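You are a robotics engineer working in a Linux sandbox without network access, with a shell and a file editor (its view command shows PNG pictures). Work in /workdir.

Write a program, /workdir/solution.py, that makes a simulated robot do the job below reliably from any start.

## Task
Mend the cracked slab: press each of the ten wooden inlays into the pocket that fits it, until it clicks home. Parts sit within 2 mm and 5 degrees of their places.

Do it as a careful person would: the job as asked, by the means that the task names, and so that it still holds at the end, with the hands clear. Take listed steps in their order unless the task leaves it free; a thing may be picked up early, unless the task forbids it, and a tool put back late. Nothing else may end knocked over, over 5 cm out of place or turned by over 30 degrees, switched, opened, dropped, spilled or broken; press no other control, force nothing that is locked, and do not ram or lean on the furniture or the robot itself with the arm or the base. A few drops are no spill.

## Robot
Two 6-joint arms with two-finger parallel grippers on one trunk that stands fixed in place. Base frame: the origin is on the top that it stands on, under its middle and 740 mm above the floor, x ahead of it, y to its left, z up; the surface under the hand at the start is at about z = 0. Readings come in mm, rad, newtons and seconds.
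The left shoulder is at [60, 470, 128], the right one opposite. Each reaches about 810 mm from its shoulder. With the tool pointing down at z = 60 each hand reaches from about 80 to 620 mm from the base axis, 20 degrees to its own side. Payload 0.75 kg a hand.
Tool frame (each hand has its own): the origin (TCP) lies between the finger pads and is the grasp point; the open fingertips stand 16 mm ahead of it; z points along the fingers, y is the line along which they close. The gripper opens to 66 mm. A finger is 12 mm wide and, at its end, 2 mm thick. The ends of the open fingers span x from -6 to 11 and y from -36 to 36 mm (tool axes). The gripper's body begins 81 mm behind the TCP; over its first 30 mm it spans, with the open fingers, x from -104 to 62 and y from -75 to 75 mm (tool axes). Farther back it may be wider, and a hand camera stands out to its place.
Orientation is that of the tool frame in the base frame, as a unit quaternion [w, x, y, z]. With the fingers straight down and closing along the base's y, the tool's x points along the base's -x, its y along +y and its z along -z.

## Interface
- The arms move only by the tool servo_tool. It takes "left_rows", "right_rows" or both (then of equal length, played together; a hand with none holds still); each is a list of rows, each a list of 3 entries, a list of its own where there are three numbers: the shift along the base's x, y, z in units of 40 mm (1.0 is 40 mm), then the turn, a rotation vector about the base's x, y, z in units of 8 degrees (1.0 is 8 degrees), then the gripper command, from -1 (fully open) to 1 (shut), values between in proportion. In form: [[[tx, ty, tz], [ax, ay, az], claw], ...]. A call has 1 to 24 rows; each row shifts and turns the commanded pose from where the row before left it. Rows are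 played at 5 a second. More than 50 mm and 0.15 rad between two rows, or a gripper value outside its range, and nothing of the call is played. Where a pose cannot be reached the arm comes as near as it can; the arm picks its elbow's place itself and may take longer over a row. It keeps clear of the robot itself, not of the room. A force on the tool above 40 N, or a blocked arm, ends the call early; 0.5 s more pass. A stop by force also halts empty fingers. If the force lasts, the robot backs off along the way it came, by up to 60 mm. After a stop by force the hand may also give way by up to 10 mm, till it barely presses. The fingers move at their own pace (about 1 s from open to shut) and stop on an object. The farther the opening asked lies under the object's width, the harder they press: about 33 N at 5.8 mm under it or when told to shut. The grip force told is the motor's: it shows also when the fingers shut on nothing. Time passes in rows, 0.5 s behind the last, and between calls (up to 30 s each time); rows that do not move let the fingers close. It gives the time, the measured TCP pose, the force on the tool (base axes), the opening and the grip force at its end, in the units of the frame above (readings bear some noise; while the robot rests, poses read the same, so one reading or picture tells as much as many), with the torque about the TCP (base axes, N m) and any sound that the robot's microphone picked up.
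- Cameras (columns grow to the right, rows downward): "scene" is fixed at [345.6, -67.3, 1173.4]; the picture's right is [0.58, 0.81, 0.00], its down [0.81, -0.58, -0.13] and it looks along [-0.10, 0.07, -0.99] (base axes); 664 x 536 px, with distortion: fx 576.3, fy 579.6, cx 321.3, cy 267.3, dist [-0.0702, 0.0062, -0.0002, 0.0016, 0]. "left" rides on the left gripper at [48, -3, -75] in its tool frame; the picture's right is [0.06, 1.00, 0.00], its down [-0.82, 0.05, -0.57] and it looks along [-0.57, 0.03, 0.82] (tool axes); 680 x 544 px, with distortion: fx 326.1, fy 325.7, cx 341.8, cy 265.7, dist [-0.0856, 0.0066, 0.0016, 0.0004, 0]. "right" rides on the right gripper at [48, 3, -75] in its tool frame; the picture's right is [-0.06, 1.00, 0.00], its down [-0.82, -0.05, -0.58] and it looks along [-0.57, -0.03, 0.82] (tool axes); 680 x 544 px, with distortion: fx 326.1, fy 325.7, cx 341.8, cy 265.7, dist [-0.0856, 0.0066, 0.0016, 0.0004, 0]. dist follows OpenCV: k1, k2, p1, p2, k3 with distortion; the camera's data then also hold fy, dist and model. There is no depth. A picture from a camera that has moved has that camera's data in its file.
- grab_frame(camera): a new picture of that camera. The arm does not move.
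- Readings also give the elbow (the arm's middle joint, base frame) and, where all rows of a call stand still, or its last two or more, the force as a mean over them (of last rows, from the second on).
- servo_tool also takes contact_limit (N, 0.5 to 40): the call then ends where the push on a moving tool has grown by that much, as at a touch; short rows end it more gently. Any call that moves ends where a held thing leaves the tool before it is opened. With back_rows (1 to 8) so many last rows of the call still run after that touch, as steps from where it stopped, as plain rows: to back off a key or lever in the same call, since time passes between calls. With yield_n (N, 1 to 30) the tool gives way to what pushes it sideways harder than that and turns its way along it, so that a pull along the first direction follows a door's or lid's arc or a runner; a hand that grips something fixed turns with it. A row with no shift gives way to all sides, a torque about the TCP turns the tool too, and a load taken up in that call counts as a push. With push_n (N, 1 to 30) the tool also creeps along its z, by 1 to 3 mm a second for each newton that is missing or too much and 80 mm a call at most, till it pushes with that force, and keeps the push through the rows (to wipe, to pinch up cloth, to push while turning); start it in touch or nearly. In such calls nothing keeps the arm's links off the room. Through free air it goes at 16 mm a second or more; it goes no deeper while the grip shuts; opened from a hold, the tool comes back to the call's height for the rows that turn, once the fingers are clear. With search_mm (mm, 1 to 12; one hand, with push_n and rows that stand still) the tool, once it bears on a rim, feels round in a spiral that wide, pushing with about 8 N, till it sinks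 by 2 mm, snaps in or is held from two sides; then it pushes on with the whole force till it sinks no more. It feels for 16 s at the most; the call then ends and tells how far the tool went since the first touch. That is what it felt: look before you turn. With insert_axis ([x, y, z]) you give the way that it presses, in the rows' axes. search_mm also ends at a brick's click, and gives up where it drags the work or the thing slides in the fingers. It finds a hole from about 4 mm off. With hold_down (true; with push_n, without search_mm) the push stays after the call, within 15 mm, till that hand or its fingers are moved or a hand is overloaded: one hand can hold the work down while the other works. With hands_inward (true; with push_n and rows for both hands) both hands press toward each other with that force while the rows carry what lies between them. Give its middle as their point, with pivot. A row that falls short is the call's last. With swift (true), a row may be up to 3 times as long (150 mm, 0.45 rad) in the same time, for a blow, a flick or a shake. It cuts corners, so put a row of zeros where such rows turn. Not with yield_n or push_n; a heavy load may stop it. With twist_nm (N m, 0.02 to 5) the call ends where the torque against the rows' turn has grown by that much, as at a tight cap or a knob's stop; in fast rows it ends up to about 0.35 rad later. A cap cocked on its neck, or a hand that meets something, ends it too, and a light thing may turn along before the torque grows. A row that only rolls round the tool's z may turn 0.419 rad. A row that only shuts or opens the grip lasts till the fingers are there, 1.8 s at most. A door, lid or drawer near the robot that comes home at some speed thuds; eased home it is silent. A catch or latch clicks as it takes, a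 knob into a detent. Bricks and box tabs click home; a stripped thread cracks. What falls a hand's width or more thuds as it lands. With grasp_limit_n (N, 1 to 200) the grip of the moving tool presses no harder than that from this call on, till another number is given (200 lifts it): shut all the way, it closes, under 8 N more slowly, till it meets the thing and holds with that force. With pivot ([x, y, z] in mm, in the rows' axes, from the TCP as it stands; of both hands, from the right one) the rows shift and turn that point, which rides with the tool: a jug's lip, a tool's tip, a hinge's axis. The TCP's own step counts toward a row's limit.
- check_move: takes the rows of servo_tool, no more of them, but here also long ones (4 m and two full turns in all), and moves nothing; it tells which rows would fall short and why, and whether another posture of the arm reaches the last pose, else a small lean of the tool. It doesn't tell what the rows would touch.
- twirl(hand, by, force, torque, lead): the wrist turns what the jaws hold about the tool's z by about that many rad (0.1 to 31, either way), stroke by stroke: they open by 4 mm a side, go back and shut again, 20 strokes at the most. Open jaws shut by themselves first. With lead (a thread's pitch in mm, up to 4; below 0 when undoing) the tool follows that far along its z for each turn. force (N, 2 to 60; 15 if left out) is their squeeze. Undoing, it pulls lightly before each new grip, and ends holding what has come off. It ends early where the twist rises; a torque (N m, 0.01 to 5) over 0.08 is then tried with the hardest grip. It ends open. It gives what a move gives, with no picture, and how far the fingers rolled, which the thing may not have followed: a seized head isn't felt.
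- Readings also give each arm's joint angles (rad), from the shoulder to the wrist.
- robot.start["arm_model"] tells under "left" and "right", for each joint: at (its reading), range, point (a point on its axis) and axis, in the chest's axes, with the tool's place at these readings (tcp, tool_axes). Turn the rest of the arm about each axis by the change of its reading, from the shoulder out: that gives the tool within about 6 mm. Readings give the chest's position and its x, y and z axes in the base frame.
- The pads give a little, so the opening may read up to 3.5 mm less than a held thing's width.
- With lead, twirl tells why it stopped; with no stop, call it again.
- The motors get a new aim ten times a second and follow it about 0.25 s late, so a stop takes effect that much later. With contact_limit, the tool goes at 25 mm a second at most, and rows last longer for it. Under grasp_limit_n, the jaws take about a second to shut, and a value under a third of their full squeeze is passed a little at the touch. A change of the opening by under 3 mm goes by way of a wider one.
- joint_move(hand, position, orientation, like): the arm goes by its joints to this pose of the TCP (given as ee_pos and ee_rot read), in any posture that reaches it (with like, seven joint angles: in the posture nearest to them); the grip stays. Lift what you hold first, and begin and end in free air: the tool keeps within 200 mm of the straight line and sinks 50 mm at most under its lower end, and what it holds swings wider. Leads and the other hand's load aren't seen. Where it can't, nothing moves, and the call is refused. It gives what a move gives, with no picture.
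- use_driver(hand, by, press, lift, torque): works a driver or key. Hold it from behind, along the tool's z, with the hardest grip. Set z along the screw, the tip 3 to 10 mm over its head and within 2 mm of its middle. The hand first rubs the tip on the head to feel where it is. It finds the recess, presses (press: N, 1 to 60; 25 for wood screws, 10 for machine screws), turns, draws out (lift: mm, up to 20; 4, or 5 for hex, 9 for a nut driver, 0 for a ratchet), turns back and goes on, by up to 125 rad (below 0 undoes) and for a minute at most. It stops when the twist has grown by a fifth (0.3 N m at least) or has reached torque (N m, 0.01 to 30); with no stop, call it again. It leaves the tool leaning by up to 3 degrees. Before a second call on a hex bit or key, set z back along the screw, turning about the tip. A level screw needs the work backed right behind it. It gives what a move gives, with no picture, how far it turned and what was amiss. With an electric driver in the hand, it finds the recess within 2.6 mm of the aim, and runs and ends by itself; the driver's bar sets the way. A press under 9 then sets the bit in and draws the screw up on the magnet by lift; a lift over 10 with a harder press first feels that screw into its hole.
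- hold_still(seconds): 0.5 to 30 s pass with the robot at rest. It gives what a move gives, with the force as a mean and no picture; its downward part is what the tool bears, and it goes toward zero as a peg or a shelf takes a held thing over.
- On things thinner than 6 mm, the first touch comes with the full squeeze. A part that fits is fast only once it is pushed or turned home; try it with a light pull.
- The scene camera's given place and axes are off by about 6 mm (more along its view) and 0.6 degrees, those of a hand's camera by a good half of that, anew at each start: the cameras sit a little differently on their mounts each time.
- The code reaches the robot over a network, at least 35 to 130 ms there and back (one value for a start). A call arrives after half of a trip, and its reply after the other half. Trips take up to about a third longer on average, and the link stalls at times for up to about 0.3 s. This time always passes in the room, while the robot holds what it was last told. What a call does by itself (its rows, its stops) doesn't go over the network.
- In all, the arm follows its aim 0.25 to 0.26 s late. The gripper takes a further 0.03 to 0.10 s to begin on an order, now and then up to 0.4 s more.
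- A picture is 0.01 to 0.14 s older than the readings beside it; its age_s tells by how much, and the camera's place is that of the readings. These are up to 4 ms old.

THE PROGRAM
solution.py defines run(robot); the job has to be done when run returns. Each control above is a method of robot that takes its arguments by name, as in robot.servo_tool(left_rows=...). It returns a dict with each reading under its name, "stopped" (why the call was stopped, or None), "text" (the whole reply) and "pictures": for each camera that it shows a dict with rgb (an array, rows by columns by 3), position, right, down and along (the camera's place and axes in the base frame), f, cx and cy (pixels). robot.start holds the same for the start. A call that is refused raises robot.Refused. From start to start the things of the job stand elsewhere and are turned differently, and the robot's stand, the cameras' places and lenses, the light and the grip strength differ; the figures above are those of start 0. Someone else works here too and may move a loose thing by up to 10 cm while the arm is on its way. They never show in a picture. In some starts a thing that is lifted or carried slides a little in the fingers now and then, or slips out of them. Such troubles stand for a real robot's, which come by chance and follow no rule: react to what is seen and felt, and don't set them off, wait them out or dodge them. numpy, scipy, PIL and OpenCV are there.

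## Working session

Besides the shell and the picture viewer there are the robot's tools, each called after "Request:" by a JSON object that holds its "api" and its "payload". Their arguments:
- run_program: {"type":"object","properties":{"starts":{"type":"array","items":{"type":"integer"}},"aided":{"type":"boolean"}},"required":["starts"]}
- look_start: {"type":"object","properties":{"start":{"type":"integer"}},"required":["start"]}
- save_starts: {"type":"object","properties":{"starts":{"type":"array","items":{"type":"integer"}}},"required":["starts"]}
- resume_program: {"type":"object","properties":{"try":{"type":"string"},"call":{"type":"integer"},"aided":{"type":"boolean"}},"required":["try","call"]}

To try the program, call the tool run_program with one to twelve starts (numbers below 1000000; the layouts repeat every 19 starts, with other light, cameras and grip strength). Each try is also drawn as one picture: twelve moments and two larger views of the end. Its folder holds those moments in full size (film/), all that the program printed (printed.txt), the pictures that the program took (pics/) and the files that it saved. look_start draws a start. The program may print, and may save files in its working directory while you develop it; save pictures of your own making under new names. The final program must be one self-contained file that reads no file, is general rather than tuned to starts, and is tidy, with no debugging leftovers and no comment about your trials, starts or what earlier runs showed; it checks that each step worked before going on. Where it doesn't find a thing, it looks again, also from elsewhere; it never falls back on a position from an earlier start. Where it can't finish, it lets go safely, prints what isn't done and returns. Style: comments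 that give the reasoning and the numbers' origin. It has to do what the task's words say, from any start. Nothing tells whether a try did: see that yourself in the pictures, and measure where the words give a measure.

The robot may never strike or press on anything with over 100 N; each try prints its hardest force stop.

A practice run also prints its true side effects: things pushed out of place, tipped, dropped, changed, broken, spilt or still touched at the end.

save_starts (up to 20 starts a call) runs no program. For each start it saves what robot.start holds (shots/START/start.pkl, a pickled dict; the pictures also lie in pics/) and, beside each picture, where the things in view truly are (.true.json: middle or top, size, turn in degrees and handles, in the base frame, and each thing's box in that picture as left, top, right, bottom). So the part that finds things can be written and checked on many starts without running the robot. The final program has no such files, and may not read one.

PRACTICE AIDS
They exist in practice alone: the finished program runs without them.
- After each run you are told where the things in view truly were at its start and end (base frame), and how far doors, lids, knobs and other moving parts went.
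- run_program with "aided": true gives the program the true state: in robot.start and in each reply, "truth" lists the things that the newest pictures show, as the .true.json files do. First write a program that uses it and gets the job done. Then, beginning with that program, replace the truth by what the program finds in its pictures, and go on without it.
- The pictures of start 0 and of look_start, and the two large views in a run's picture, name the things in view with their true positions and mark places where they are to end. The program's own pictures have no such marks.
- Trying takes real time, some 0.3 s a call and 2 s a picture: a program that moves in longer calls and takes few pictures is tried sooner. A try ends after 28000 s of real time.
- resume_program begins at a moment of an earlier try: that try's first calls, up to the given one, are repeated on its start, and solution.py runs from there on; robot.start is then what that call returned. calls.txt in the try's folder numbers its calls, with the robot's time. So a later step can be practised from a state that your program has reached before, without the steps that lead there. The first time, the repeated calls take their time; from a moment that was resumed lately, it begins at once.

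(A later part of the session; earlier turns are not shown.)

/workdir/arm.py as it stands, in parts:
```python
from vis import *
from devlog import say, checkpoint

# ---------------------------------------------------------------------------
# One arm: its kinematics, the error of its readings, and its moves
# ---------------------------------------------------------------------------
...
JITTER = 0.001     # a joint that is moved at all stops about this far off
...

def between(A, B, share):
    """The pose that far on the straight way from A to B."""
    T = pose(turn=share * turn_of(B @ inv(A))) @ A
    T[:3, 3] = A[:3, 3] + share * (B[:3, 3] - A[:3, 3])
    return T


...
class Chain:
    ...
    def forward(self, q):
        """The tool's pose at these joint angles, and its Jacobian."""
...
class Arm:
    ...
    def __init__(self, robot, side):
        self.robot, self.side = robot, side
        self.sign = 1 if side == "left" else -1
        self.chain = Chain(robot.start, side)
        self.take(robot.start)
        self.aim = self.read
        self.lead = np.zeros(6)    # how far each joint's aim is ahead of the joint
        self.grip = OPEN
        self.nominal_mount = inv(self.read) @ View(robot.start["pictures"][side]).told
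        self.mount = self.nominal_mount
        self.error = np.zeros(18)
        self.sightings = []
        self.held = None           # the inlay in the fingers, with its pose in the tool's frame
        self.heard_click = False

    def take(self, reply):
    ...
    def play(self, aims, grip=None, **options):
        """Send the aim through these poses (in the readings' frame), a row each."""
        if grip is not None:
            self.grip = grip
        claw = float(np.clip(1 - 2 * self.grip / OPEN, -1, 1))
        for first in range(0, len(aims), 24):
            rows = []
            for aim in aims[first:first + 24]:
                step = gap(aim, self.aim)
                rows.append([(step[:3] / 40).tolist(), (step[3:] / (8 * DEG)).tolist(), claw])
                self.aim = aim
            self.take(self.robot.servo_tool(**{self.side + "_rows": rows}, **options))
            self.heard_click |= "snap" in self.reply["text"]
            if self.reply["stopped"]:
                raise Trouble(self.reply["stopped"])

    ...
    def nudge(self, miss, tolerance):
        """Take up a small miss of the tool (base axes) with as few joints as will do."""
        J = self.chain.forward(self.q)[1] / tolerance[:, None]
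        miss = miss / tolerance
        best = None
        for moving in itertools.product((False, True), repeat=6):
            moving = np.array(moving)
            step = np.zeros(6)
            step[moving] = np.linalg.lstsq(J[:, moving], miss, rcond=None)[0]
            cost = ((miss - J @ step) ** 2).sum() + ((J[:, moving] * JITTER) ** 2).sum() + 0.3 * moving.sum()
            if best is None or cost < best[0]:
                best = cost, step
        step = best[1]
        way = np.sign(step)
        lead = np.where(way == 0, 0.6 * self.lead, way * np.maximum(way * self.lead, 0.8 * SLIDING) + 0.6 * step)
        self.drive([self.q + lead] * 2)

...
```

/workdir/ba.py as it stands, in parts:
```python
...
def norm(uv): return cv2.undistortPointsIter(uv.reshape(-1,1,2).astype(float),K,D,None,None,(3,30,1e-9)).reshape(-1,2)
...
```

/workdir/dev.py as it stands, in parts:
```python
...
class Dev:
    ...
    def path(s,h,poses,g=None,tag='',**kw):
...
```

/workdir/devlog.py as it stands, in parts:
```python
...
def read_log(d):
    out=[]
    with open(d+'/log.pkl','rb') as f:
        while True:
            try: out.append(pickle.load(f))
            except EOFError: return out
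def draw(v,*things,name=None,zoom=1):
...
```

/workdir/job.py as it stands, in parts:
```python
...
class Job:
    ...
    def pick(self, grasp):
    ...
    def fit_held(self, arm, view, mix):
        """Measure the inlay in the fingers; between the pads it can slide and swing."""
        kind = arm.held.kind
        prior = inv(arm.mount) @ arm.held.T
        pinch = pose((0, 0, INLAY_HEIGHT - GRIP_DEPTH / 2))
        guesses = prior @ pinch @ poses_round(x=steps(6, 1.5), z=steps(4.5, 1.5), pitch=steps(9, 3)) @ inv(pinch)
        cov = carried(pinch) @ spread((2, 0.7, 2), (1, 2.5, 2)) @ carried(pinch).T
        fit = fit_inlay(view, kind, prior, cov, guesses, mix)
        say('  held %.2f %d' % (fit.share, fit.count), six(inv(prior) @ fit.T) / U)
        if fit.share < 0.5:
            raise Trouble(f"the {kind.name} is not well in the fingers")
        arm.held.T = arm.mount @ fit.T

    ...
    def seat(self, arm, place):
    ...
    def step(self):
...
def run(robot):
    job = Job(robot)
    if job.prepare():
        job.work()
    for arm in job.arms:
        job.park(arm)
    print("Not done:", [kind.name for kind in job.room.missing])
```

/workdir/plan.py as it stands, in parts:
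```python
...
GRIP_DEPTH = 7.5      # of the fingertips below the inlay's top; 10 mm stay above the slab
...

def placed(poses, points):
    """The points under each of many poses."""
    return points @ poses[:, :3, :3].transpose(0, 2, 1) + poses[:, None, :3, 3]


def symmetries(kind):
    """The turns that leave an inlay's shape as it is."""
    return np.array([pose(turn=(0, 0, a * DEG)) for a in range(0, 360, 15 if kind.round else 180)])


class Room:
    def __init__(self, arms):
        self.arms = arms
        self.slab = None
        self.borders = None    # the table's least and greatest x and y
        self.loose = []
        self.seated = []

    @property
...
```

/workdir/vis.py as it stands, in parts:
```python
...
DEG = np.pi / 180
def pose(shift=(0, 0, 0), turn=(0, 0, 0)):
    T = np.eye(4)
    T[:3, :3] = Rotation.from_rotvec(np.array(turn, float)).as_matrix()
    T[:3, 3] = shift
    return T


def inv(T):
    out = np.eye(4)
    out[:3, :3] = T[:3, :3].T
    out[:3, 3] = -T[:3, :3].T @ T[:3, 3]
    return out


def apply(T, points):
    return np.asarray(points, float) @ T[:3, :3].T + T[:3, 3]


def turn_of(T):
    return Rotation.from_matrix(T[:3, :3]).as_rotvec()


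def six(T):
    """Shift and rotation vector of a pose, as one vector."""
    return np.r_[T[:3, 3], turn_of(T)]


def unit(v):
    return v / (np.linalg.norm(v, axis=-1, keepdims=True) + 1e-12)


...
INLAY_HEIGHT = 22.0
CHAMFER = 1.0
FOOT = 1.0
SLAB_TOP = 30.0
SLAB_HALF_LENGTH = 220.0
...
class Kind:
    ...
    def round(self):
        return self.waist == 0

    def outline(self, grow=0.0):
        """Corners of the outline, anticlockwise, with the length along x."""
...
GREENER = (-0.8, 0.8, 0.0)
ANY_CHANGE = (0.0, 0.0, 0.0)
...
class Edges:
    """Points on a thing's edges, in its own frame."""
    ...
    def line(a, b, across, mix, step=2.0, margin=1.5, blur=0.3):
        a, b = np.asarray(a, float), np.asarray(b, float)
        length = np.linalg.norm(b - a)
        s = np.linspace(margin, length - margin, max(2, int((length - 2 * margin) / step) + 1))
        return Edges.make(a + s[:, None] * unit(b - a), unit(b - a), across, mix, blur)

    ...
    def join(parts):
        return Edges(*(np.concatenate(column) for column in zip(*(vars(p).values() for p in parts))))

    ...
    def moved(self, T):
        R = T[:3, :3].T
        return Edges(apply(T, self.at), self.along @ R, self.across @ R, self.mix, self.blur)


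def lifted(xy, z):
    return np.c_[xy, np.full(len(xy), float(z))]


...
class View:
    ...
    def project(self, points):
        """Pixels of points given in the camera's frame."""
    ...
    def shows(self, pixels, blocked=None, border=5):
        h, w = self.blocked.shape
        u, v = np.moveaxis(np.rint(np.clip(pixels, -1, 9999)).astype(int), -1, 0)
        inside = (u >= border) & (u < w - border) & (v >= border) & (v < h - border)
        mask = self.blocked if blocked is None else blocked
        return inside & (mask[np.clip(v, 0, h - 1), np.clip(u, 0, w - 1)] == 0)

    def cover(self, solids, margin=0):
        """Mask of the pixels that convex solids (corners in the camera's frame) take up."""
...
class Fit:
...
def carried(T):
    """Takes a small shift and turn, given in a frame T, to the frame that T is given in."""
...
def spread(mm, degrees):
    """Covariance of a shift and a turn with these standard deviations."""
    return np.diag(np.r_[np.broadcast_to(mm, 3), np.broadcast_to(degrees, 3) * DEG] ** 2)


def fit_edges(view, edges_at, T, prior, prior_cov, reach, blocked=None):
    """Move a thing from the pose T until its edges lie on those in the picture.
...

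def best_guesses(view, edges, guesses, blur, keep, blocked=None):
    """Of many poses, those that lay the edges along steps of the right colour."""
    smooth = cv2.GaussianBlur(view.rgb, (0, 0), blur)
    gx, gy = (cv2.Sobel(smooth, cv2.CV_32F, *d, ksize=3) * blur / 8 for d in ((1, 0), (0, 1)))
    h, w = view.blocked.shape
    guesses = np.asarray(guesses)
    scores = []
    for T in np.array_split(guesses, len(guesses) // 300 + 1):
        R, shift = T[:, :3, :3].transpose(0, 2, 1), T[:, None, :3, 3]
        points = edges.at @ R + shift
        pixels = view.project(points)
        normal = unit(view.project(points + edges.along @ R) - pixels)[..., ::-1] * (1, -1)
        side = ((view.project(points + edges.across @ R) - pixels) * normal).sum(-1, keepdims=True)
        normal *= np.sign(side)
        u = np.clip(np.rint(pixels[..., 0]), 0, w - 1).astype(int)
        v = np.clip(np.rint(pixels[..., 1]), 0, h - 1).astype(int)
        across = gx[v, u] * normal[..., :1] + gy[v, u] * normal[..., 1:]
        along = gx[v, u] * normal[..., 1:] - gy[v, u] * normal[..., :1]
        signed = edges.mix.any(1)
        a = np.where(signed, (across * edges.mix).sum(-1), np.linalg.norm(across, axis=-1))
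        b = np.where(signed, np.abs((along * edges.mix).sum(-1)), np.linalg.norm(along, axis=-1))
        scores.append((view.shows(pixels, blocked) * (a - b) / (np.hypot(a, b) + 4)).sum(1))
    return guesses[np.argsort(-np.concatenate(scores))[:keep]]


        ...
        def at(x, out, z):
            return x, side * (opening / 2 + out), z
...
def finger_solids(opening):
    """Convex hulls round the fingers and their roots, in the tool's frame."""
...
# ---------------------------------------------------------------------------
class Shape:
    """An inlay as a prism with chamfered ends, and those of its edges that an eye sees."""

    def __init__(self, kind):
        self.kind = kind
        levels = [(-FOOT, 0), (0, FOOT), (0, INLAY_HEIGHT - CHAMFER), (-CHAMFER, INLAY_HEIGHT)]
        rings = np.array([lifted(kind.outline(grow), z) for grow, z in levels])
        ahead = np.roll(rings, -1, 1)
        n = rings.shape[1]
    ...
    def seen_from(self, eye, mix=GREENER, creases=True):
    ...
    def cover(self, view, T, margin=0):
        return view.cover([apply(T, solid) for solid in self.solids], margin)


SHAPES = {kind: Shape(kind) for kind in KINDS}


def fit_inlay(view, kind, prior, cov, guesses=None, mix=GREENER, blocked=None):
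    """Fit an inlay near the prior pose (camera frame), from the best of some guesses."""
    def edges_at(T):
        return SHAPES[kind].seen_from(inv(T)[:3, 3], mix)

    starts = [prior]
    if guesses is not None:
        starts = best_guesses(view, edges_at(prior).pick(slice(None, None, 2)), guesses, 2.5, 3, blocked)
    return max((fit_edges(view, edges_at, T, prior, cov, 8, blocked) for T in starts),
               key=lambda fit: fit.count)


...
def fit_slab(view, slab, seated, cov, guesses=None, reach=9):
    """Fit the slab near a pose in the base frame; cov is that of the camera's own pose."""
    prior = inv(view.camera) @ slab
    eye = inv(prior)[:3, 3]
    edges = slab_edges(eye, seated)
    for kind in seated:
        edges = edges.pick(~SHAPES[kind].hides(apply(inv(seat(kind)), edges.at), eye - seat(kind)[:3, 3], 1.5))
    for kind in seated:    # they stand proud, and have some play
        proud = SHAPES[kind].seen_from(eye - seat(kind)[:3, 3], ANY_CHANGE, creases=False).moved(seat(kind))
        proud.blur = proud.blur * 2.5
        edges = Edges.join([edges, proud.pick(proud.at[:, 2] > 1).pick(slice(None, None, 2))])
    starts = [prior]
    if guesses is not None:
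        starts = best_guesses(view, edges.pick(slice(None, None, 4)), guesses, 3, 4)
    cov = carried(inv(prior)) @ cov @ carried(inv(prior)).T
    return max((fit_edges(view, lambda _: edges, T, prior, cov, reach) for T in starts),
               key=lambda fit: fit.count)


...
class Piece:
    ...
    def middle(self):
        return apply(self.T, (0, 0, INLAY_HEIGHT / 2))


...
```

```bash
cd /workdir && cat > sid2.py <<'E'
from job import *
from devlog import *
np.set_printoptions(precision=2,suppress=True,linewidth=200)
L=read_log('runs/015_start0'); st=L[0][3]
class R: start=st
side='right'
a=Arm(R,side); aim=a.read.copy(); rows=[]
for n,name,kw,r in L[1:]:
    if name=='servo_tool' and side+'_rows' not in kw: continue
    for sh,tu,cl in kw.get(side+'_rows',[]):
        p=aim[:3,3]+np.array(sh)*40; aim=pose(turn=np.array(tu)*8*DEG)@aim; aim[:3,3]=p
    a.take(r); T,J=a.chain.forward(a.q)
    lead=np.linalg.solve(J,gap(aim,a.read))
    F=r.get(side+'_mean force',r[side+'_wrist_force'])
    W=np.r_[np.array(F)/1000,r[side+'_torque']]
    if n>3: rows.append((n,lead*1000,J.T@W,np.linalg.solve(J,gap(a.read,rows0))*1000,np.r_[F,r[side+'_torque']]))
    else: rows0=a.read
X=np.array([x[1] for x in rows]); Y=np.array([x[2] for x in rows])
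print('lead sd',X.std(0),'mean',X.mean(0)); print('tau sd',Y.std(0),Y.mean(0))
A=np.c_[X,np.ones(len(X))]; C=np.linalg.lstsq(A,Y,rcond=None)[0]; print((C[:6]*1000).T.round(0)); print('res',(Y-A@C).std(0))
print(np.corrcoef((Y-A@C).T))
for x in rows[22:]: print(x[0],'q',x[3][[0,1,2,4]].round(1),'lead',x[1][[0,1,2,4]].round(1),'tau',x[2][[0,1,2,4]])
E
python sid2.py
```

```text
lead sd [3.16 5.4  8.81 0.76 4.47 3.22] mean [ -6.27   9.14 -14.73   4.74   5.22   0.01]
tau sd [0.21 0.73 1.09 0.11 0.64 0.07] [ 0.1  -0.12 -0.18  0.05 -0.08  0.01]
[[ -11.   -2.   -4.   30.  -11.  -27.]
 [ -61.  -48.  -90. -101.  -29.   35.]
 [-191.   55. -164. -288.  -90.  115.]
 [  -3.   -0.   -4.   14.   -6.  -20.]
 [-111.   67.  -85. -169.  -65.   70.]
 [   3.    0.   -5.    0.   -2.  -11.]]
res [0.18 0.28 0.55 0.08 0.3  0.03]
[[ 1.    0.01 -0.06  0.93 -0.1   0.23]
 [ 0.01  1.    0.85 -0.1   0.69 -0.32]
 [-0.06  0.85  1.   -0.23  0.97 -0.48]
 [ 0.93 -0.1  -0.23  1.   -0.28  0.48]
 [-0.1   0.69  0.97 -0.28  1.   -0.5 ]
 [ 0.23 -0.32 -0.48  0.48 -0.5   1.  ]]
26 q [ -2.8   3.5   9.5 -10.2] lead [-7.7  9.2 -9.2  8.2] tau [ 0.03 -0.46 -0.51 -0.19]
27 q [-3.1  3.8  8.9 -7.3] lead [-7.3  8.8 -8.6  5.2] tau [-0.14 -0.27 -0.24 -0.13]
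28 q [-3.3  4.  10.1 -6.9] lead [-7.2  8.7 -9.8  4.8] tau [ 0.15 -0.3  -0.19 -0.07]
29 q [ -3.    3.1  10.8 -11.2] lead [ -7.5   9.6 -10.5   9.1] tau [ 0.04 -0.65 -1.03 -0.44]
30 q [-3.4  3.6 10.4 -8.5] lead [ -7.1   9.1 -10.1   6.5] tau [ 0.04 -0.38 -0.52 -0.3 ]
31 q [-2.9  4.3  9.5 -6.6] lead [ -7.6   7.3 -11.    7.4] tau [ 0.52 -0.3  -0.99 -0.65]
32 q [-3.   3.6 11.7 -8.2] lead [ -7.5   7.1 -15.1  11.8] tau [ 0.03 -0.77 -2.2  -1.38]
33 q [-3.   3.8 12.1 -4.3] lead [ -7.5   5.9 -17.3  10.7] tau [ 0.13  0.25 -0.45 -0.52]
34 q [-2.7  4.6 10.6  0.9] lead [ -7.8   4.2 -17.6   8.3] tau [ 0.22  0.12 -1.11 -0.93]
35 q [-2.8  4.3 11.1  0.7] lead [ -7.7   3.5 -19.9  11.3] tau [ 0.33  0.32 -0.65 -0.74]
36 q [-4.   3.7 11.5  3.7] lead [ -6.5   3.1 -22.2  11.2] tau [ 0.4   1.43  0.15 -0.64]
37 q [-4.3  3.5 11.6  8.2] lead [ -6.2   2.3 -24.1   9.4] tau [ 0.15  0.83  0.28 -0.24]
38 q [-4.5  2.3 12.9  8.1] lead [ -6.1   2.6 -27.3  12.3] tau [ 0.29  0.62 -0.22 -0.53]
39 q [-3.6  2.2 11.7 11.1] lead [ -6.9   1.7 -27.9  12.2] tau [0.55 1.06 0.99 0.2 ]
40 q [-4.2  2.5 10.4 15. ] lead [ -6.4   0.5 -28.4  11.1] tau [ 0.03  1.31  0.82 -0.04]
41 q [-4.3  2.5  7.3 20.7] lead [ -6.3  -0.5 -27.3   8.2] tau [0.46 1.11 1.08 0.24]
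42 q [-4.2  1.7  7.3 21.6] lead [ -6.3  -0.5 -29.2  10.2] tau [0.03 1.47 1.18 0.15]
43 q [-4.   1.4  4.7 26.1] lead [ -6.5  -1.1 -28.6   8.5] tau [0.33 1.72 1.24 0.06]
44 q [-4.1  0.7  4.5 27.1] lead [ -6.4  -1.4 -30.2  10.4] tau [0.13 1.32 0.92 0.04]
45 q [-4.6  1.6  1.6 29.1] lead [ -5.9  -1.3 -25.5   5.6] tau [ 0.48  1.36  0.38 -0.35]
46 q [-4.8  0.3  2.8 24.6] lead [ -5.8   0.9 -24.9   7.2] tau [ 0.07  0.74 -0.22 -0.47]
47 q [-5.  -0.4  3.5 22.9] lead [ -5.6   2.6 -23.7   6.1] tau [-0.3   1.3   1.05  0.26]
48 q [-5.6 -1.7  4.4 16.1] lead [ -5.    4.8 -22.8  10.1] tau [-0.18 -0.06 -0.92 -0.64]
49 q [-5.5 -0.3  1.7 17.4] lead [ -5.    4.3 -18.2   6. ] tau [-0.05 -0.34 -1.18 -0.69]
50 q [-5.5 -0.3  1.7 17.4] lead [ -5.    5.3 -16.3   3.2] tau [ 0.06 -0.16 -0.96 -0.62]
51 q [-5.7 -0.3  2.1 15.4] lead [ -4.8   6.3 -14.8   2.3] tau [ 0.27 -0.39 -0.82 -0.4 ]
52 q [-5.7 -0.8  2.8 12.4] lead [ -4.8   7.7 -13.6   2.5] tau [ 0.47 -0.04 -0.35 -0.18]
53 q [-6.  -1.1  3.6  7.4] lead [ -4.4   8.9 -12.5   4.6] tau [ 0.29 -0.5  -1.7  -1.02]
54 q [-6.1 -1.   6.5  1.7] lead [ -4.4   9.8 -13.6   7.6] tau [ 0.27 -0.69 -1.66 -0.91]
55 q [-5.4 -0.2  6.2  0.1] lead [ -5.1   9.9 -11.4   6.3] tau [ 0.   -0.9  -1.67 -0.84]
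56 q [-6.2  0.4  5.9  0.9] lead [-4.3 10.3 -9.2  2.7] tau [-0.03 -0.86 -1.04 -0.35]
57 q [-5.1 -1.7 14.2 -6.4] lead [ -5.4  13.4 -15.7   7.2] tau [-0.27 -0.8  -1.49 -0.72]
58 q [-5.6 -0.9 13.7 -8.3] lead [ -4.9  13.6 -13.4   6.3] tau [ 0.13 -0.87 -1.53 -0.73]
59 q [-5.6 -1.2 14.9 -9.2] lead [ -6.7  15.7 -17.4   8.3] tau [ 0.44 -0.93 -1.12 -0.38]
60 q [-5.9 -0.7 14.4 -7.5] lead [ -8.1  17.  -20.    7.8] tau [0.39 0.15 0.72 0.42]
61 q [-9.7  0.5 13.1 -6.4] lead [ -6.1  17.6 -21.8   7.9] tau [0.38 0.23 1.32 0.91]
62 q [-13.4   1.8  14.7  -9.4] lead [ -4.2  18.3 -26.6  12.2] tau [0.11 0.22 2.03 1.4 ]
63 q [-13.5   2.3  14.   -9.1] lead [ -5.9  19.6 -28.9  13.1] tau [-0.13  0.69  2.39  1.51]
64 q [-14.8   3.2  12.2  -5.4] lead [ -6.3  20.6 -30.1  10.6] tau [0.02 0.71 2.66 1.66]
65 q [-16.5   6.7   5.3  -2. ] lead [ -6.2  18.9 -26.5   8.6] tau [0.06 0.84 2.8  1.73]
66 q [-17.9   7.    4.8  -1.8] lead [ -6.6  20.6 -29.1   9.7] tau [ 0.03 -0.05  1.28  1.07]
67 q [-18.    7.4   4.   -1.5] lead [ -4.8  18.3 -25.3   8.2] tau [0.17 0.36 2.   1.44]
68 q [-18.    7.9   3.3  -1.2] lead [ -2.9  16.  -21.5   6.7] tau [-0.29 -0.15  0.45  0.42]
69 q [-18.    7.9   3.3  -1.2] lead [ -1.2  14.2 -18.5   5.5] tau [0.03 0.17 1.19 0.84]
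70 q [-18.    7.9   3.3  -1.2] lead [  0.6  12.3 -15.5   4.2] tau [ 0.21 -0.26 -0.43 -0.16]
71 q [-17.6   7.1   4.8  -4.8] lead [  1.9  11.2 -14.    6.6] tau [-0.25 -0.86 -1.6  -0.78]
72 q [-17.6   8.2   6.6  -4.9] lead [  3.7   8.4 -12.8   5.5] tau [ 0.03 -0.58 -1.58 -0.91]
73 q [-17.4   8.1   7.1  -5.3] lead [  5.3   6.7 -10.3   4.7] tau [-0.33 -0.82 -1.84 -0.99]
74 q [-13.8   8.    7.7  -5.7] lead [ 3.4  4.9 -7.7  3.9] tau [-0.62  0.04 -0.91 -0.68]
```

```bash
cd /workdir && cat >> devlog.py <<'E'
def record(job,what,arm,view,**kw):
    with open('records.pkl','ab') as f:
        pickle.dump(dict(n=job.robot.n,what=what,side=arm.side if arm else 'scene',opening=arm and arm.opening,mount=arm and arm.mount,camera=view.camera,slab=job.room.slab,seated=list(job.room.seated),borders=job.room.borders,**kw),f)
def records(d,what=None):
    from vis import View,inv,apply,finger_solids
    pics={n:r['pictures'] for n,name,kw,r in read_log(d) if name=='grab_frame'}
    with open(d+'/records.pkl','rb') as f:
        while True:
            try: r=pickle.load(f)
            except EOFError: return
            if what and r['what'] not in what: continue
            v=View(pics[r['n']][r['side']]); v.camera=r['camera']
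            if r['side']!='scene': v.blocked=v.cover([apply(inv(r['mount']),s) for s in finger_solids(r['opening'])],5)
            r['view']=v; yield r
class Replay:
    class Refused(Exception): pass
    def __init__(s,d): s.log=read_log(d); s.start=s.log[0][3]; s.n=s.log[0][0]; s.i=0
    def __getattr__(s,name):
        def call(**kw):
            s.i+=1; s.n+=1; assert s.log[s.i][1]==name,(s.n,name); return s.log[s.i][3]
        return call
E
python - <<'E'
s=open('/workdir/job.py').read()
s=s.replace("        fit = fit_inlay(view, kind, prior, cov, guesses, mix)\n","        fit = fit_inlay(view, kind, prior, cov, guesses, mix)\n        record(self, 'held', arm, view, kind=kind, prior=prior, mix=mix, fit=fit)\n")
open('/workdir/job.py','w').write(s)
s=open('/workdir/arm.py').read().replace("say, checkpoint","say, checkpoint, record"); open('/workdir/arm.py','w').write(s)
E
cd runs/014_start0 && rm -f records.pkl && time python - <<'E' | tail -3
import sys; sys.path.insert(0,'/workdir')
import job,devlog; devlog.SAVE=False
job.run(devlog.Replay('.'))
E
cd /workdir && cat > t4.py <<'E'
from job import *
from devlog import *
ims=[]
for r in records('runs/014_start0',['held']):
    if r['kind'].name in('butterfly 64','butterfly 80','round 16'):
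        v=r['view']; f=r['fit']; e=SHAPES[r['kind']].seen_from(inv(f.T)[:3,3],r['mix'])
        im=draw(v,(f.T,e),zoom=2); c=(v.project(apply(f.T,(0,0,11)))*2).astype(int); h=190
        ims.append(im[max(c[1]-h,0):][:2*h,c[0]-h+30:c[0]+h-30]); print(r['n'],r['kind'].name,f.share)
cv2.imwrite('v/a.png',np.vstack([np.hstack(ims[i:i+3]) for i in (0,3,6)]))
E
python t4.py
```

```text
  scene slab 0.82 [-0.2  0.3 -4.   0.   0.  -0. ]
survey []
Not done: ['butterfly 40', 'butterfly 88', 'round 30', 'round 16']
28 butterfly 64 1.0
30 butterfly 64 0.9365079365079365
32 butterfly 64 0.8870967741935484
56 butterfly 80 1.0
58 butterfly 80 0.8588235294117647
60 butterfly 80 0.9880952380952381
169 round 16 1.0
171 round 16 0.5568181818181818
173 round 16 0.8235294117647058
real	0m23.283s
user	0m22.787s
sys	0m0.686s
```

View /workdir/v/a.png

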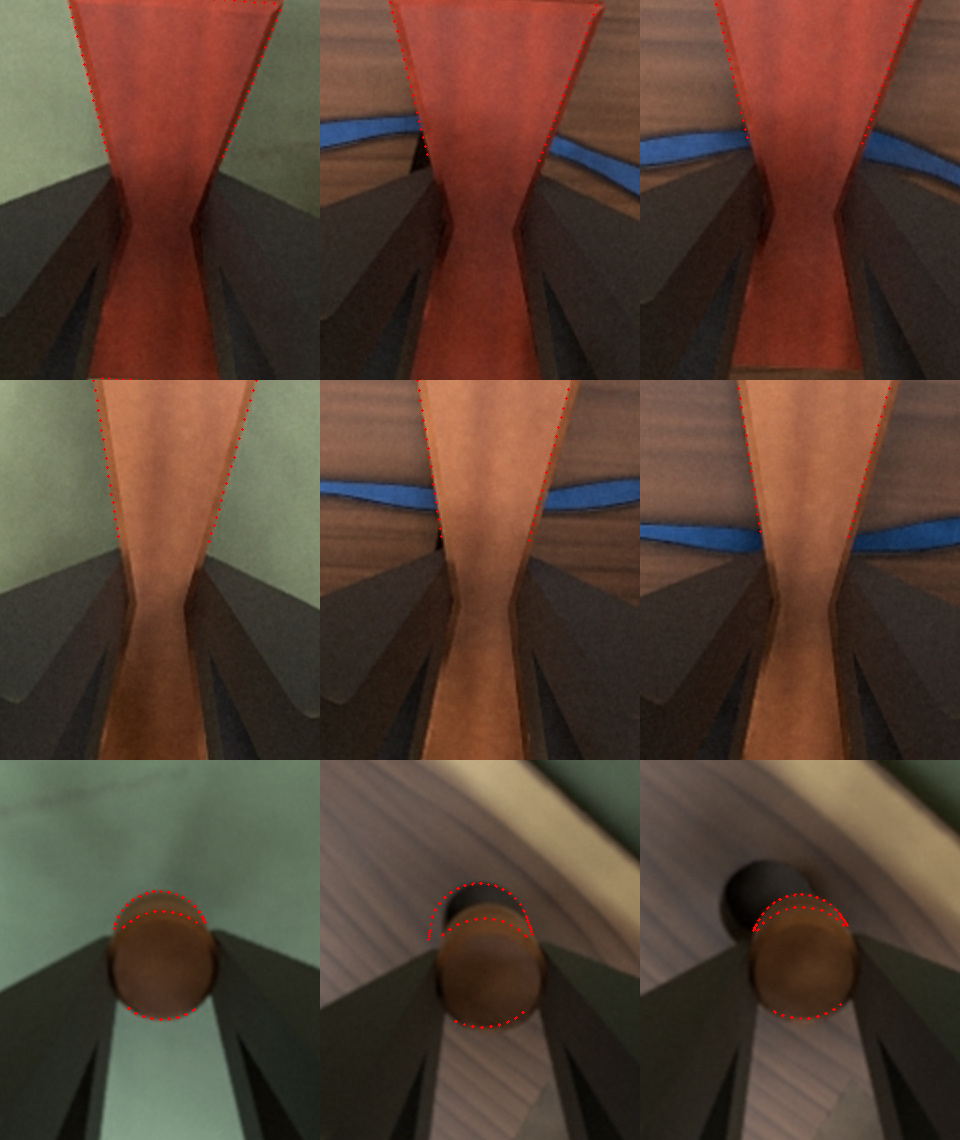

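```bash
cd /workdir && python - <<'E'
s=open('vis.py').read()

# --- poses helpers
s=s.replace('''def turn_of(T):''','''def placed(poses, points):
    """The points under each of many poses."""
    return points @ poses[:, :3, :3].transpose(0, 2, 1) + poses[:, None, :3, 3]


def steps(limit, step):
    return np.arange(-int(limit / step), int(limit / step) + 1) * step


def poses_round(x=(0,), y=(0,), z=(0,), pitch=(0,), yaw=(0,)):
    """Every combination of these shifts (mm) and turns (degrees)."""
    turns = np.array([pose(turn=(0, a * DEG, b * DEG)) for a in pitch for b in yaw])
    poses = np.repeat(turns[None], len(x) * len(y) * len(z), 0)
    poses[:, :, :3, 3] = np.array(list(itertools.product(x, y, z)))[:, None]
    return poses.reshape(-1, 4, 4)


def turn_of(T):''')

a=s.index('def best_guesses('); b=s.index('# ---------------------------------------------------------------------------\n# The fingers')
s=s[:a]+'''def best_guesses(view, edges, guesses, blur, keep, blocked=None, weigh=None):
    """Of many poses, those that lay the edges along steps of the right colour."""
    smooth = cv2.GaussianBlur(view.rgb, (0, 0), blur)
    gx, gy = (cv2.Sobel(smooth, cv2.CV_32F, *d, ksize=3) * blur / 8 for d in ((1, 0), (0, 1)))
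    h, w = view.blocked.shape
    guesses = np.asarray(guesses)
    signed = edges.mix.any(1)
    scores = []
    for poses in np.array_split(guesses, len(guesses) // 300 + 1):
        pixels = view.project(placed(poses, edges.at))
        normal = unit(view.project(placed(poses, edges.at + edges.along)) - pixels)[..., ::-1] * (1, -1)
        if signed.any():
            side = view.project(placed(poses, edges.at + edges.across)) - pixels
            normal *= np.sign((side * normal).sum(-1, keepdims=True))
        u = np.clip(np.rint(pixels[..., 0]), 0, w - 1).astype(int)
        v = np.clip(np.rint(pixels[..., 1]), 0, h - 1).astype(int)
        across = gx[v, u] * normal[..., :1] + gy[v, u] * normal[..., 1:]
        along = gx[v, u] * normal[..., 1:] - gy[v, u] * normal[..., :1]
        a = np.where(signed, (across * edges.mix).sum(-1), np.linalg.norm(across, axis=-1))
        b = np.where(signed, np.abs((along * edges.mix).sum(-1)), np.linalg.norm(along, axis=-1))
        weight = view.shows(pixels, blocked) * (1 if weigh is None else weigh(poses))
        scores.append((weight * (a - b) / (np.hypot(a, b) + 4)).sum(1))
    return guesses[np.argsort(-np.concatenate(scores))[:keep]]


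def walls_of(corners):
    """The planes that bound a convex solid."""
    return np.unique(ConvexHull(corners).equations.round(6), axis=0)


def hides(solids, points, eye, grow):
    """Which points are hidden from the eye by convex solids (as walls), grown by so much."""
    hidden = np.zeros(len(points), bool)
    for walls in solids:
        depth = points @ walls[:, :3].T + walls[:, 3] - grow
        rate = (eye - points) @ walls[:, :3].T
        t = -depth / np.where(np.abs(rate) < 1e-9, 1e-9, rate)
        hidden |= np.maximum(np.where(rate < 0, t, 0).max(1), 0) < np.where(rate >= 0, t, 1).min(1)
    return hidden


'''+s[b:]

a=s.index('class Shape:'); b=s.index('SHAPES = {')
s=s[:a]+'''MIDDLE = pose((0, 0, INLAY_HEIGHT / 2))
FLIP = MIDDLE @ pose(turn=(np.pi, 0, 0)) @ inv(MIDDLE)    # an inlay looks the same either way up


def prism(kind, levels, step):
    """Corners and edges of a stack of outlines, and the normals of the two faces at each edge point."""
    rings = np.array([lifted(kind.outline(grow), z) for grow, z in levels])
    ahead = np.roll(rings, -1, 1)
    up = np.tile((0, 0, 1.0), (1, rings.shape[1], 1))
    faces = np.concatenate([-up, unit(np.cross(ahead - rings, np.roll(rings, -1, 0) - rings))[:-1], up])
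    parts, sides = [], []

    def add(a, b, face, other):
        length = np.linalg.norm(b - a)
        parts.append(Edges.line(a, b, face + other, GREENER, step, min(step, 0.45 * length)))
        sides.append(np.tile([face, other], (len(parts[-1].at), 1, 1)))

    wall = len(levels) // 2
    for i in range(rings.shape[1]):
        for level in range(len(levels)):
            add(rings[level, i], ahead[level, i], faces[level, i], faces[level + 1, i])
        if kind.round or rings[0, i, 0] != 0:
            add(rings[wall - 1, i], rings[wall, i], faces[wall, i - 1], faces[wall, i])
    return rings.reshape(-1, 3), Edges.join(parts), np.concatenate(sides)


class Shape:
    """An inlay as a prism with chamfered ends, and those of its edges that an eye sees."""

    def __init__(self, kind):
        self.kind = kind
        levels = [(-CHAMFER, 0), (0, CHAMFER), (0, INLAY_HEIGHT - CHAMFER), (-CHAMFER, INLAY_HEIGHT)]
        self.corners, self.edges, self.faces = prism(kind, levels, 1.2)
        self.is_shoulder = np.isclose(self.edges.at[:, 2], INLAY_HEIGHT - CHAMFER)
        self.solids = [self.corners] if kind.round else [self.corners[side * self.corners[:, 0] >= 0]
                                                         for side in (-1, 1)]
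        self.walls = [walls_of(solid) for solid in self.solids]

    def seen_from(self, eye, mix=GREENER, creases=True):
        sight = eye - self.edges.at
        facing = np.einsum("nfk,nk->nf", self.faces, sight) > 0
        border = facing[:, 0] != facing[:, 1]
        # Where a side shows below the top, the chamfer between them is one broad step.
        crease = facing.all(1) & self.is_shoulder & creases
        edges = Edges(self.edges.at + crease[:, None] * 0.3 * (np.array([0, 0, 1]) - self.faces[:, 0]),
                      self.edges.along, self.edges.across,
                      np.where(border[:, None], mix, ANY_CHANGE), np.where(border, 0.35, 1.2))
        # One wing may hide the other.
        return edges.pick((border | crease) & (self.kind.round | ~hides(self.walls, edges.at, eye, -0.35)))

    def cover(self, view, T, margin=0):
        return view.cover([apply(T, solid) for solid in self.solids], margin)

    def distance(self, points):
        """Roughly how far points, in the inlay's frame, lie outside it."""
        kind = self.kind
        x, y = np.abs(points[..., 0]), np.abs(points[..., 1])
        beside = (np.hypot(x, y) - kind.width / 2 if kind.round else
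                  np.maximum(x - kind.length / 2, y - kind.waist / 2 - x * (kind.width - kind.waist) / kind.length))
        return np.maximum(beside, np.abs(points[..., 2] - INLAY_HEIGHT / 2) - INLAY_HEIGHT / 2)


'''+s[b:]
s=s.replace("FOOT = 1.0\n","")
s=s.replace("~SHAPES[kind].hides(apply(inv(seat(kind)), edges.at), eye - seat(kind)[:3, 3], 1.5)","~hides(SHAPES[kind].walls, edges.at - seat(kind)[:3, 3], eye - seat(kind)[:3, 3], 1.5)")

a=s.index('def fit_inlay('); b=s.index('# ---------------------------------------------------------------------------\n# Finding the slab')
s=s[:a]+'''def fit_inlay(view, kind, prior, cov, guesses=None, mix=GREENER, reach=8, fingers=None):
    """Fit an inlay near the prior pose (camera frame), from the best of some guesses.

    A held inlay shows in front of the fingers too, so these are then given as solids.
    """
    def edges_at(T):
        edges = SHAPES[kind].seen_from(inv(T)[:3, 3], mix)
        return edges if fingers is None else edges.pick(~hides(fingers, apply(T, edges.at), np.zeros(3), 1.2))

    blocked = None if fingers is None else np.zeros_like(view.blocked)
    starts = [prior]
    if guesses is not None:
        starts = best_guesses(view, edges_at(prior).pick(slice(None, None, 2)), guesses, 2.5, 3, blocked)
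    return max((fit_edges(view, edges_at, T, prior, cov, reach, blocked) for T in starts), key=lambda fit: fit.count)


def find_fallen(view, kind, xy, half, relief, explained):
    """Find an inlay in any attitude, on any ground, within so many mm of a place.

    relief gives the height of the ground under points, and the mask 'explained' covers
    the edges of known things. Each guess is lowered till it rests on the ground; the
    best ones are varied and tried again.
    """
    _, edges, faces = prism(kind, [(-0.4, 0.4), (-0.4, INLAY_HEIGHT - 0.4)], 6.0)
    keep = np.arange(len(faces)) % (3 if kind.round else 1) == 0
    edges, faces = edges.pick(keep).moved(inv(MIDDLE)), faces[keep]
    edges.mix = 0 * edges.mix
    is_corner = (faces[:, 0] * faces[:, 1]).sum(1) < 0.5

    def weigh(poses):
        eyes = -np.einsum("nji,nj->ni", poses[:, :3, :3], poses[:, :3, 3])
        facing = np.einsum("pfk,npk->npf", faces, eyes[:, None] - edges.at) > 0
        return (facing[..., 0] != facing[..., 1]) + 0.5 * (facing.all(2) & is_corner)

    def best(poses, blur, keep):
        for part in np.array_split(poses, len(poses) // 3000 + 1):
            points = placed(part, edges.at)
            part[:, 2, 3] += (relief(points) - points[..., 2]).max(1)
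        return view.camera @ best_guesses(view, edges, inv(view.camera) @ poses, blur, keep, explained, weigh)

    ticks, yaws = steps(half, 3), np.arange(0, 180, 600 / max(kind.length, 40))
    attitudes = [((0, 0, 0), (0,) if kind.round else yaws), ((np.pi / 2, 0, 0), yaws)]
    attitudes += [] if kind.round else [((0, np.pi / 2, 0), np.arange(0, 180, 20))]
    poses = np.concatenate([best(poses_round(xy[0] + ticks, xy[1] + ticks, yaw=yaws) @ pose(turn=turn), 3.5, 40)
                            for turn, yaws in attitudes])
    random = np.random.default_rng(0)
    for mm, degrees, blur, keep in ((3, 16, 3.5, 80), (2, 8, 2.5, 40), (1, 4, 2, 8)):
        varied = np.repeat(poses, 9000 // len(poses), 0)
        turns = random.normal(0, degrees * DEG, (len(varied), 3)) * random.integers(0, 2, (len(varied), 3))
        varied[:, :3, :3] = varied[:, :3, :3] @ Rotation.from_rotvec(turns).as_matrix()
        varied[:, :2, 3] += random.normal(0, mm, (len(varied), 2))
        poses = best(np.concatenate([poses, varied]), blur, keep)
    return max((refit_fallen(view, kind, T @ inv(MIDDLE), 3, 8) for T in poses), key=lambda fit: fit.count)


def refit_fallen(view, kind, T, mm, degrees):
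    """Fit an inlay near a pose in the base frame, whatever its attitude and its background."""
    prior = inv(view.camera) @ T
    if inv(prior)[2, 3] < INLAY_HEIGHT / 2:
        prior = prior @ FLIP
    cov = carried(MIDDLE) @ spread(mm, degrees) @ carried(MIDDLE).T
    guesses = poses_round(steps(mm, 1), steps(mm, 1)) @ prior
    return fit_inlay(view, kind, prior, cov, guesses, ANY_CHANGE, 4)


'''+s[b:]
s=s.replace('''        return apply(self.T, (0, 0, INLAY_HEIGHT / 2))
''','''        return (self.T @ MIDDLE)[:3, 3]

    @property
    def flat(self):
        return self.T[2, 2] > np.cos(6 * DEG)

    @property
    def plain(self):
        """Flat on the table, as the inlays are laid out."""
        return self.flat and self.T[2, 3] < 9
''')
open('vis.py','w').write(s)

s=open('arm.py').read()
s=s.replace('''            step[moving] = np.linalg.lstsq(J[:, moving], miss, rcond=None)[0]
            cost = ((miss - J @ step) ** 2).sum() + ((J[:, moving] * JITTER) ** 2).sum() + 0.3 * moving.sum()
''','''            # Each step comes out about a third wrong, so large ones that cancel are no use.
            A, doubt = J[:, moving], (J[:, moving] ** 2).sum(0)
            step[moving] = np.linalg.solve(A.T @ A + np.diag(0.06 * doubt), A.T @ miss)
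            cost = (((miss - J @ step) ** 2).sum() + doubt @ (JITTER ** 2 + 0.06 * step[moving] ** 2)
                    + 0.3 * moving.sum())
''')
s=s.replace('''def between(''','''def backed(tool, distance):
    """The tool drawn back along its fingers."""
    return tool @ pose((0, 0, -distance))


def between(''')
s=s.replace('''            self.heard_click |= "snap" in self.reply["text"]
''','''            self.sounds += "".join(line for line in self.reply["text"].splitlines() if line.startswith("heard"))
''').replace("self.heard_click = False",'self.sounds = ""')
open('arm.py','w').write(s)
E
cat > t4.py <<'E'
from job import *
from devlog import *
import sys
ims=[]; ref=None
for r in records(sys.argv[1],['held']):
    v,kind=r['view'],r['kind']; F=[walls_of(apply(inv(r['mount']),s)) for s in finger_solids(r['opening'])]
    pinch = pose((0, 0, INLAY_HEIGHT - GRIP_DEPTH / 2)); C=lambda a,b: carried(pinch) @ spread(a,b) @ carried(pinch).T
    prior=r['prior'] if r['mix']==GREENER else ref
    G=prior @ pinch @ poses_round(x=steps(6, 1.5), z=steps(4.5, 1.5), pitch=steps(9, 3)) @ inv(pinch)
    if r['mix']==GREENER:
        f=fit_inlay(v,kind,prior,C((2,.7,2),(1,2.5,2)),G,GREENER,8,F); ref=f.T
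        print(r['n'],kind.name,'%.2f %d'%(f.share,f.count),six(inv(prior)@f.T)/U,'old',six(inv(prior)@r['fit'].T)/U,(np.sqrt(np.diag(f.cov))/U).round(2).tolist())
    else:
        f=fit_inlay(v,kind,prior,C((2,.2,2),(.3,2.5,.3)),G,ANY_CHANGE,5,F); g=fit_inlay(v,kind,prior,C(.05,.1),None,ANY_CHANGE,1.5,F)
        h=[fit_inlay(v,kind,prior@d,C(.05,.1),None,ANY_CHANGE,1.5,F).count for d in (pose((1,0,0)),pose((0,0,-1)),pinch@pose(turn=(0,2*DEG,0))@inv(pinch))]
        print('    ',r['n'],'%.2f %d'%(f.share,f.count),six(inv(prior)@f.T)/U,'still %.2f %d'%(g.share,g.count),h)
    if kind.name in('butterfly 64','round 16'):
        e=SHAPES[kind].seen_from(inv(f.T)[:3,3],r['mix']); e=e.pick(~hides(F,apply(f.T,e.at),np.zeros(3),1.2)); v.blocked*=0
        ims.append(draw(v,(f.T,e),zoom=2)[260:860,530:850])
cv2.imwrite('v/a.png',np.hstack([ims[0],ims[2],ims[3],ims[4]]))
E
python t4.py runs/014_start0
```

```text
28 butterfly 64 1.00 128 [ 0.9 -0.   0.7 -0.2 -0.4  0. ] old [ 0.9 -0.   0.7 -0.2 -0.4  0. ] [0.04, 0.1, 0.09, 0.26, 0.14, 0.17]
     30 1.00 129 [-0.1 -0.1  0.1 -0.1  0.1 -0. ] still 1.00 128 [82, 99, 92]
     32 1.00 128 [-0.1 -0.   0.2 -0.1  0.1 -0. ] still 0.97 124 [70, 103, 95]
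56 butterfly 80 1.00 133 [-0.   0.2  0.6  0.4 -0.4 -0. ] old [-0.   0.2  0.7  0.4 -0.4 -0. ] [0.03, 0.13, 0.09, 0.36, 0.13, 0.12]
     58 0.85 75 [ 2.3 -0.4 -1.6 -0.1 -5.6  0.3] still 0.92 122 [97, 111, 93]
     60 0.98 86 [ 1.7 -0.4 -2.6  0.  -3.7  0.2] still 0.96 128 [106, 122, 98]
78 butterfly 48 0.98 112 [-0.6  0.1  0.5  0.3 -0.5 -0. ] old [-0.6  0.1  0.5  0.3 -0.5 -0. ] [0.05, 0.11, 0.11, 0.26, 0.21, 0.24]
     81 0.99 114 [ 0.  -0.   0.  -0.1 -0.   0.1] still 0.99 113 [48, 102, 84]
     83 0.99 114 [ 0.  -0.   0.1 -0.1 -0.1  0. ] still 0.99 113 [41, 100, 82]
106 round 22 0.98 92 [ 1.4  0.2 -1.8  0.4  4.2  0. ] old [ 1.3  0.2 -1.7  0.5  3.9  0. ] [0.1, 0.06, 0.22, 0.37, 0.47, 1.98]
     108 0.93 87 [-0.  -0.  -0.3 -0.1  0.5  0. ] still 0.91 86 [26, 72, 87]
     110 0.95 89 [-0.7 -0.   2.3  0.  -5.4 -0. ] still 0.94 88 [17, 66, 89]
124 butterfly 56 1.00 103 [ 0.7 -0.   0.3 -0.  -0.6 -0.2] old [ 0.7 -0.   0.3 -0.  -0.6 -0.2] [0.06, 0.13, 0.11, 0.24, 0.2, 0.24]
     126 0.99 102 [-0.2 -0.   0.2 -0.1  0.4 -0. ] still 0.99 102 [60, 77, 84]
     128 0.97 100 [-0.2 -0.   0.5 -0.   0.2 -0.1] still 0.97 100 [48, 77, 75]
150 round 30 0.94 111 [-1.   0.3 -1.8  0.6 -0.7  0.5] old [-1.   0.3 -1.7  0.6 -0.7  0.5] [0.06, 0.06, 0.15, 0.25, 0.33, 1.95]
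169 round 16 0.98 86 [-1.5 -0.   2.9  0.1 -0.6  0.2] old [-1.5 -0.   2.8  0.  -0.4  0.3] [0.07, 0.06, 0.54, 0.3, 0.42, 1.97]
     171 0.82 74 [-0.3 -0.   1.  -0.1  0.1  0. ] still 0.81 71 [29, 55, 54]
     173 0.86 79 [-0.3 -0.   1.  -0.2 -0.1  0. ] still 0.81 71 [18, 62, 59]
203 butterfly 72 1.00 141 [-0.9  0.4 -1.9  1.   0.9  0.5] old [-0.9  0.4 -1.9  1.   0.9  0.5] [0.06, 0.13, 0.07, 0.25, 0.09, 0.17]
     205 0.99 140 [-0.   0.  -0.   0.   0.1  0. ] still 0.99 140 [56, 79, 76]
     207 1.00 141 [-0.1 -0.   0.1 -0.  -0.1 -0. ] still 1.00 141 [71, 75, 94]
224 butterfly 40 1.00 94 [-0.4  0.1 -0.4  0.3 -0.8 -0.1] old [-0.4  0.1 -0.3  0.3 -0.8 -0.2] [0.07, 0.13, 0.15, 0.26, 0.27, 0.35]
239 butterfly 40 0.99 94 [ 1.7 -0.2  0.5 -0.5 -1.  -0.6] old [ 1.7 -0.2  0.5 -0.5 -1.  -0.7] [0.07, 0.13, 0.13, 0.26, 0.26, 0.36]
     241 1.00 92 [-1.6 -0.   0.2  0.1  1.8  0.1] still 0.32 29 [32, 22, 27]
     243 0.97 89 [-1.6 -0.   0.3  0.   1.5  0.1] still 0.29 27 [26, 26, 27]
     251 0.97 93 [-2.3 -0.   3.5  0.   3.1  0.1] still 0.22 20 [21, 15, 20]
     253 0.97 92 [-2.3 -0.1  3.6 -0.1  2.9  0.1] still 0.22 20 [20, 18, 29]
     263 0.98 93 [-2.2 -0.1  3.4 -0.1  3.1  0.1] still 0.21 19 [22, 12, 24]
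285 butterfly 88 0.98 157 [ 1.3 -0.   0.7 -0.1 -0.6 -0.5] old [ 1.3 -0.   0.7 -0.1 -0.6 -0.5] [0.02, 0.14, 0.06, 0.4, 0.09, 0.08]
299 butterfly 88 1.00 163 [-0.   0.   3.7 -0.1 -0.6  0.2] old [-0.   0.   3.7 -0.1 -0.6  0.2] [0.02, 0.16, 0.06, 0.45, 0.09, 0.07]
     301 0.90 145 [ 0.3 -0.  -0.2  0.1  0.1 -0. ] still 0.88 143 [88, 120, 123]
     303 0.88 143 [ 0.3 -0.  -0.4 -0.   0.1 -0. ] still 0.89 144 [111, 135, 122]
```

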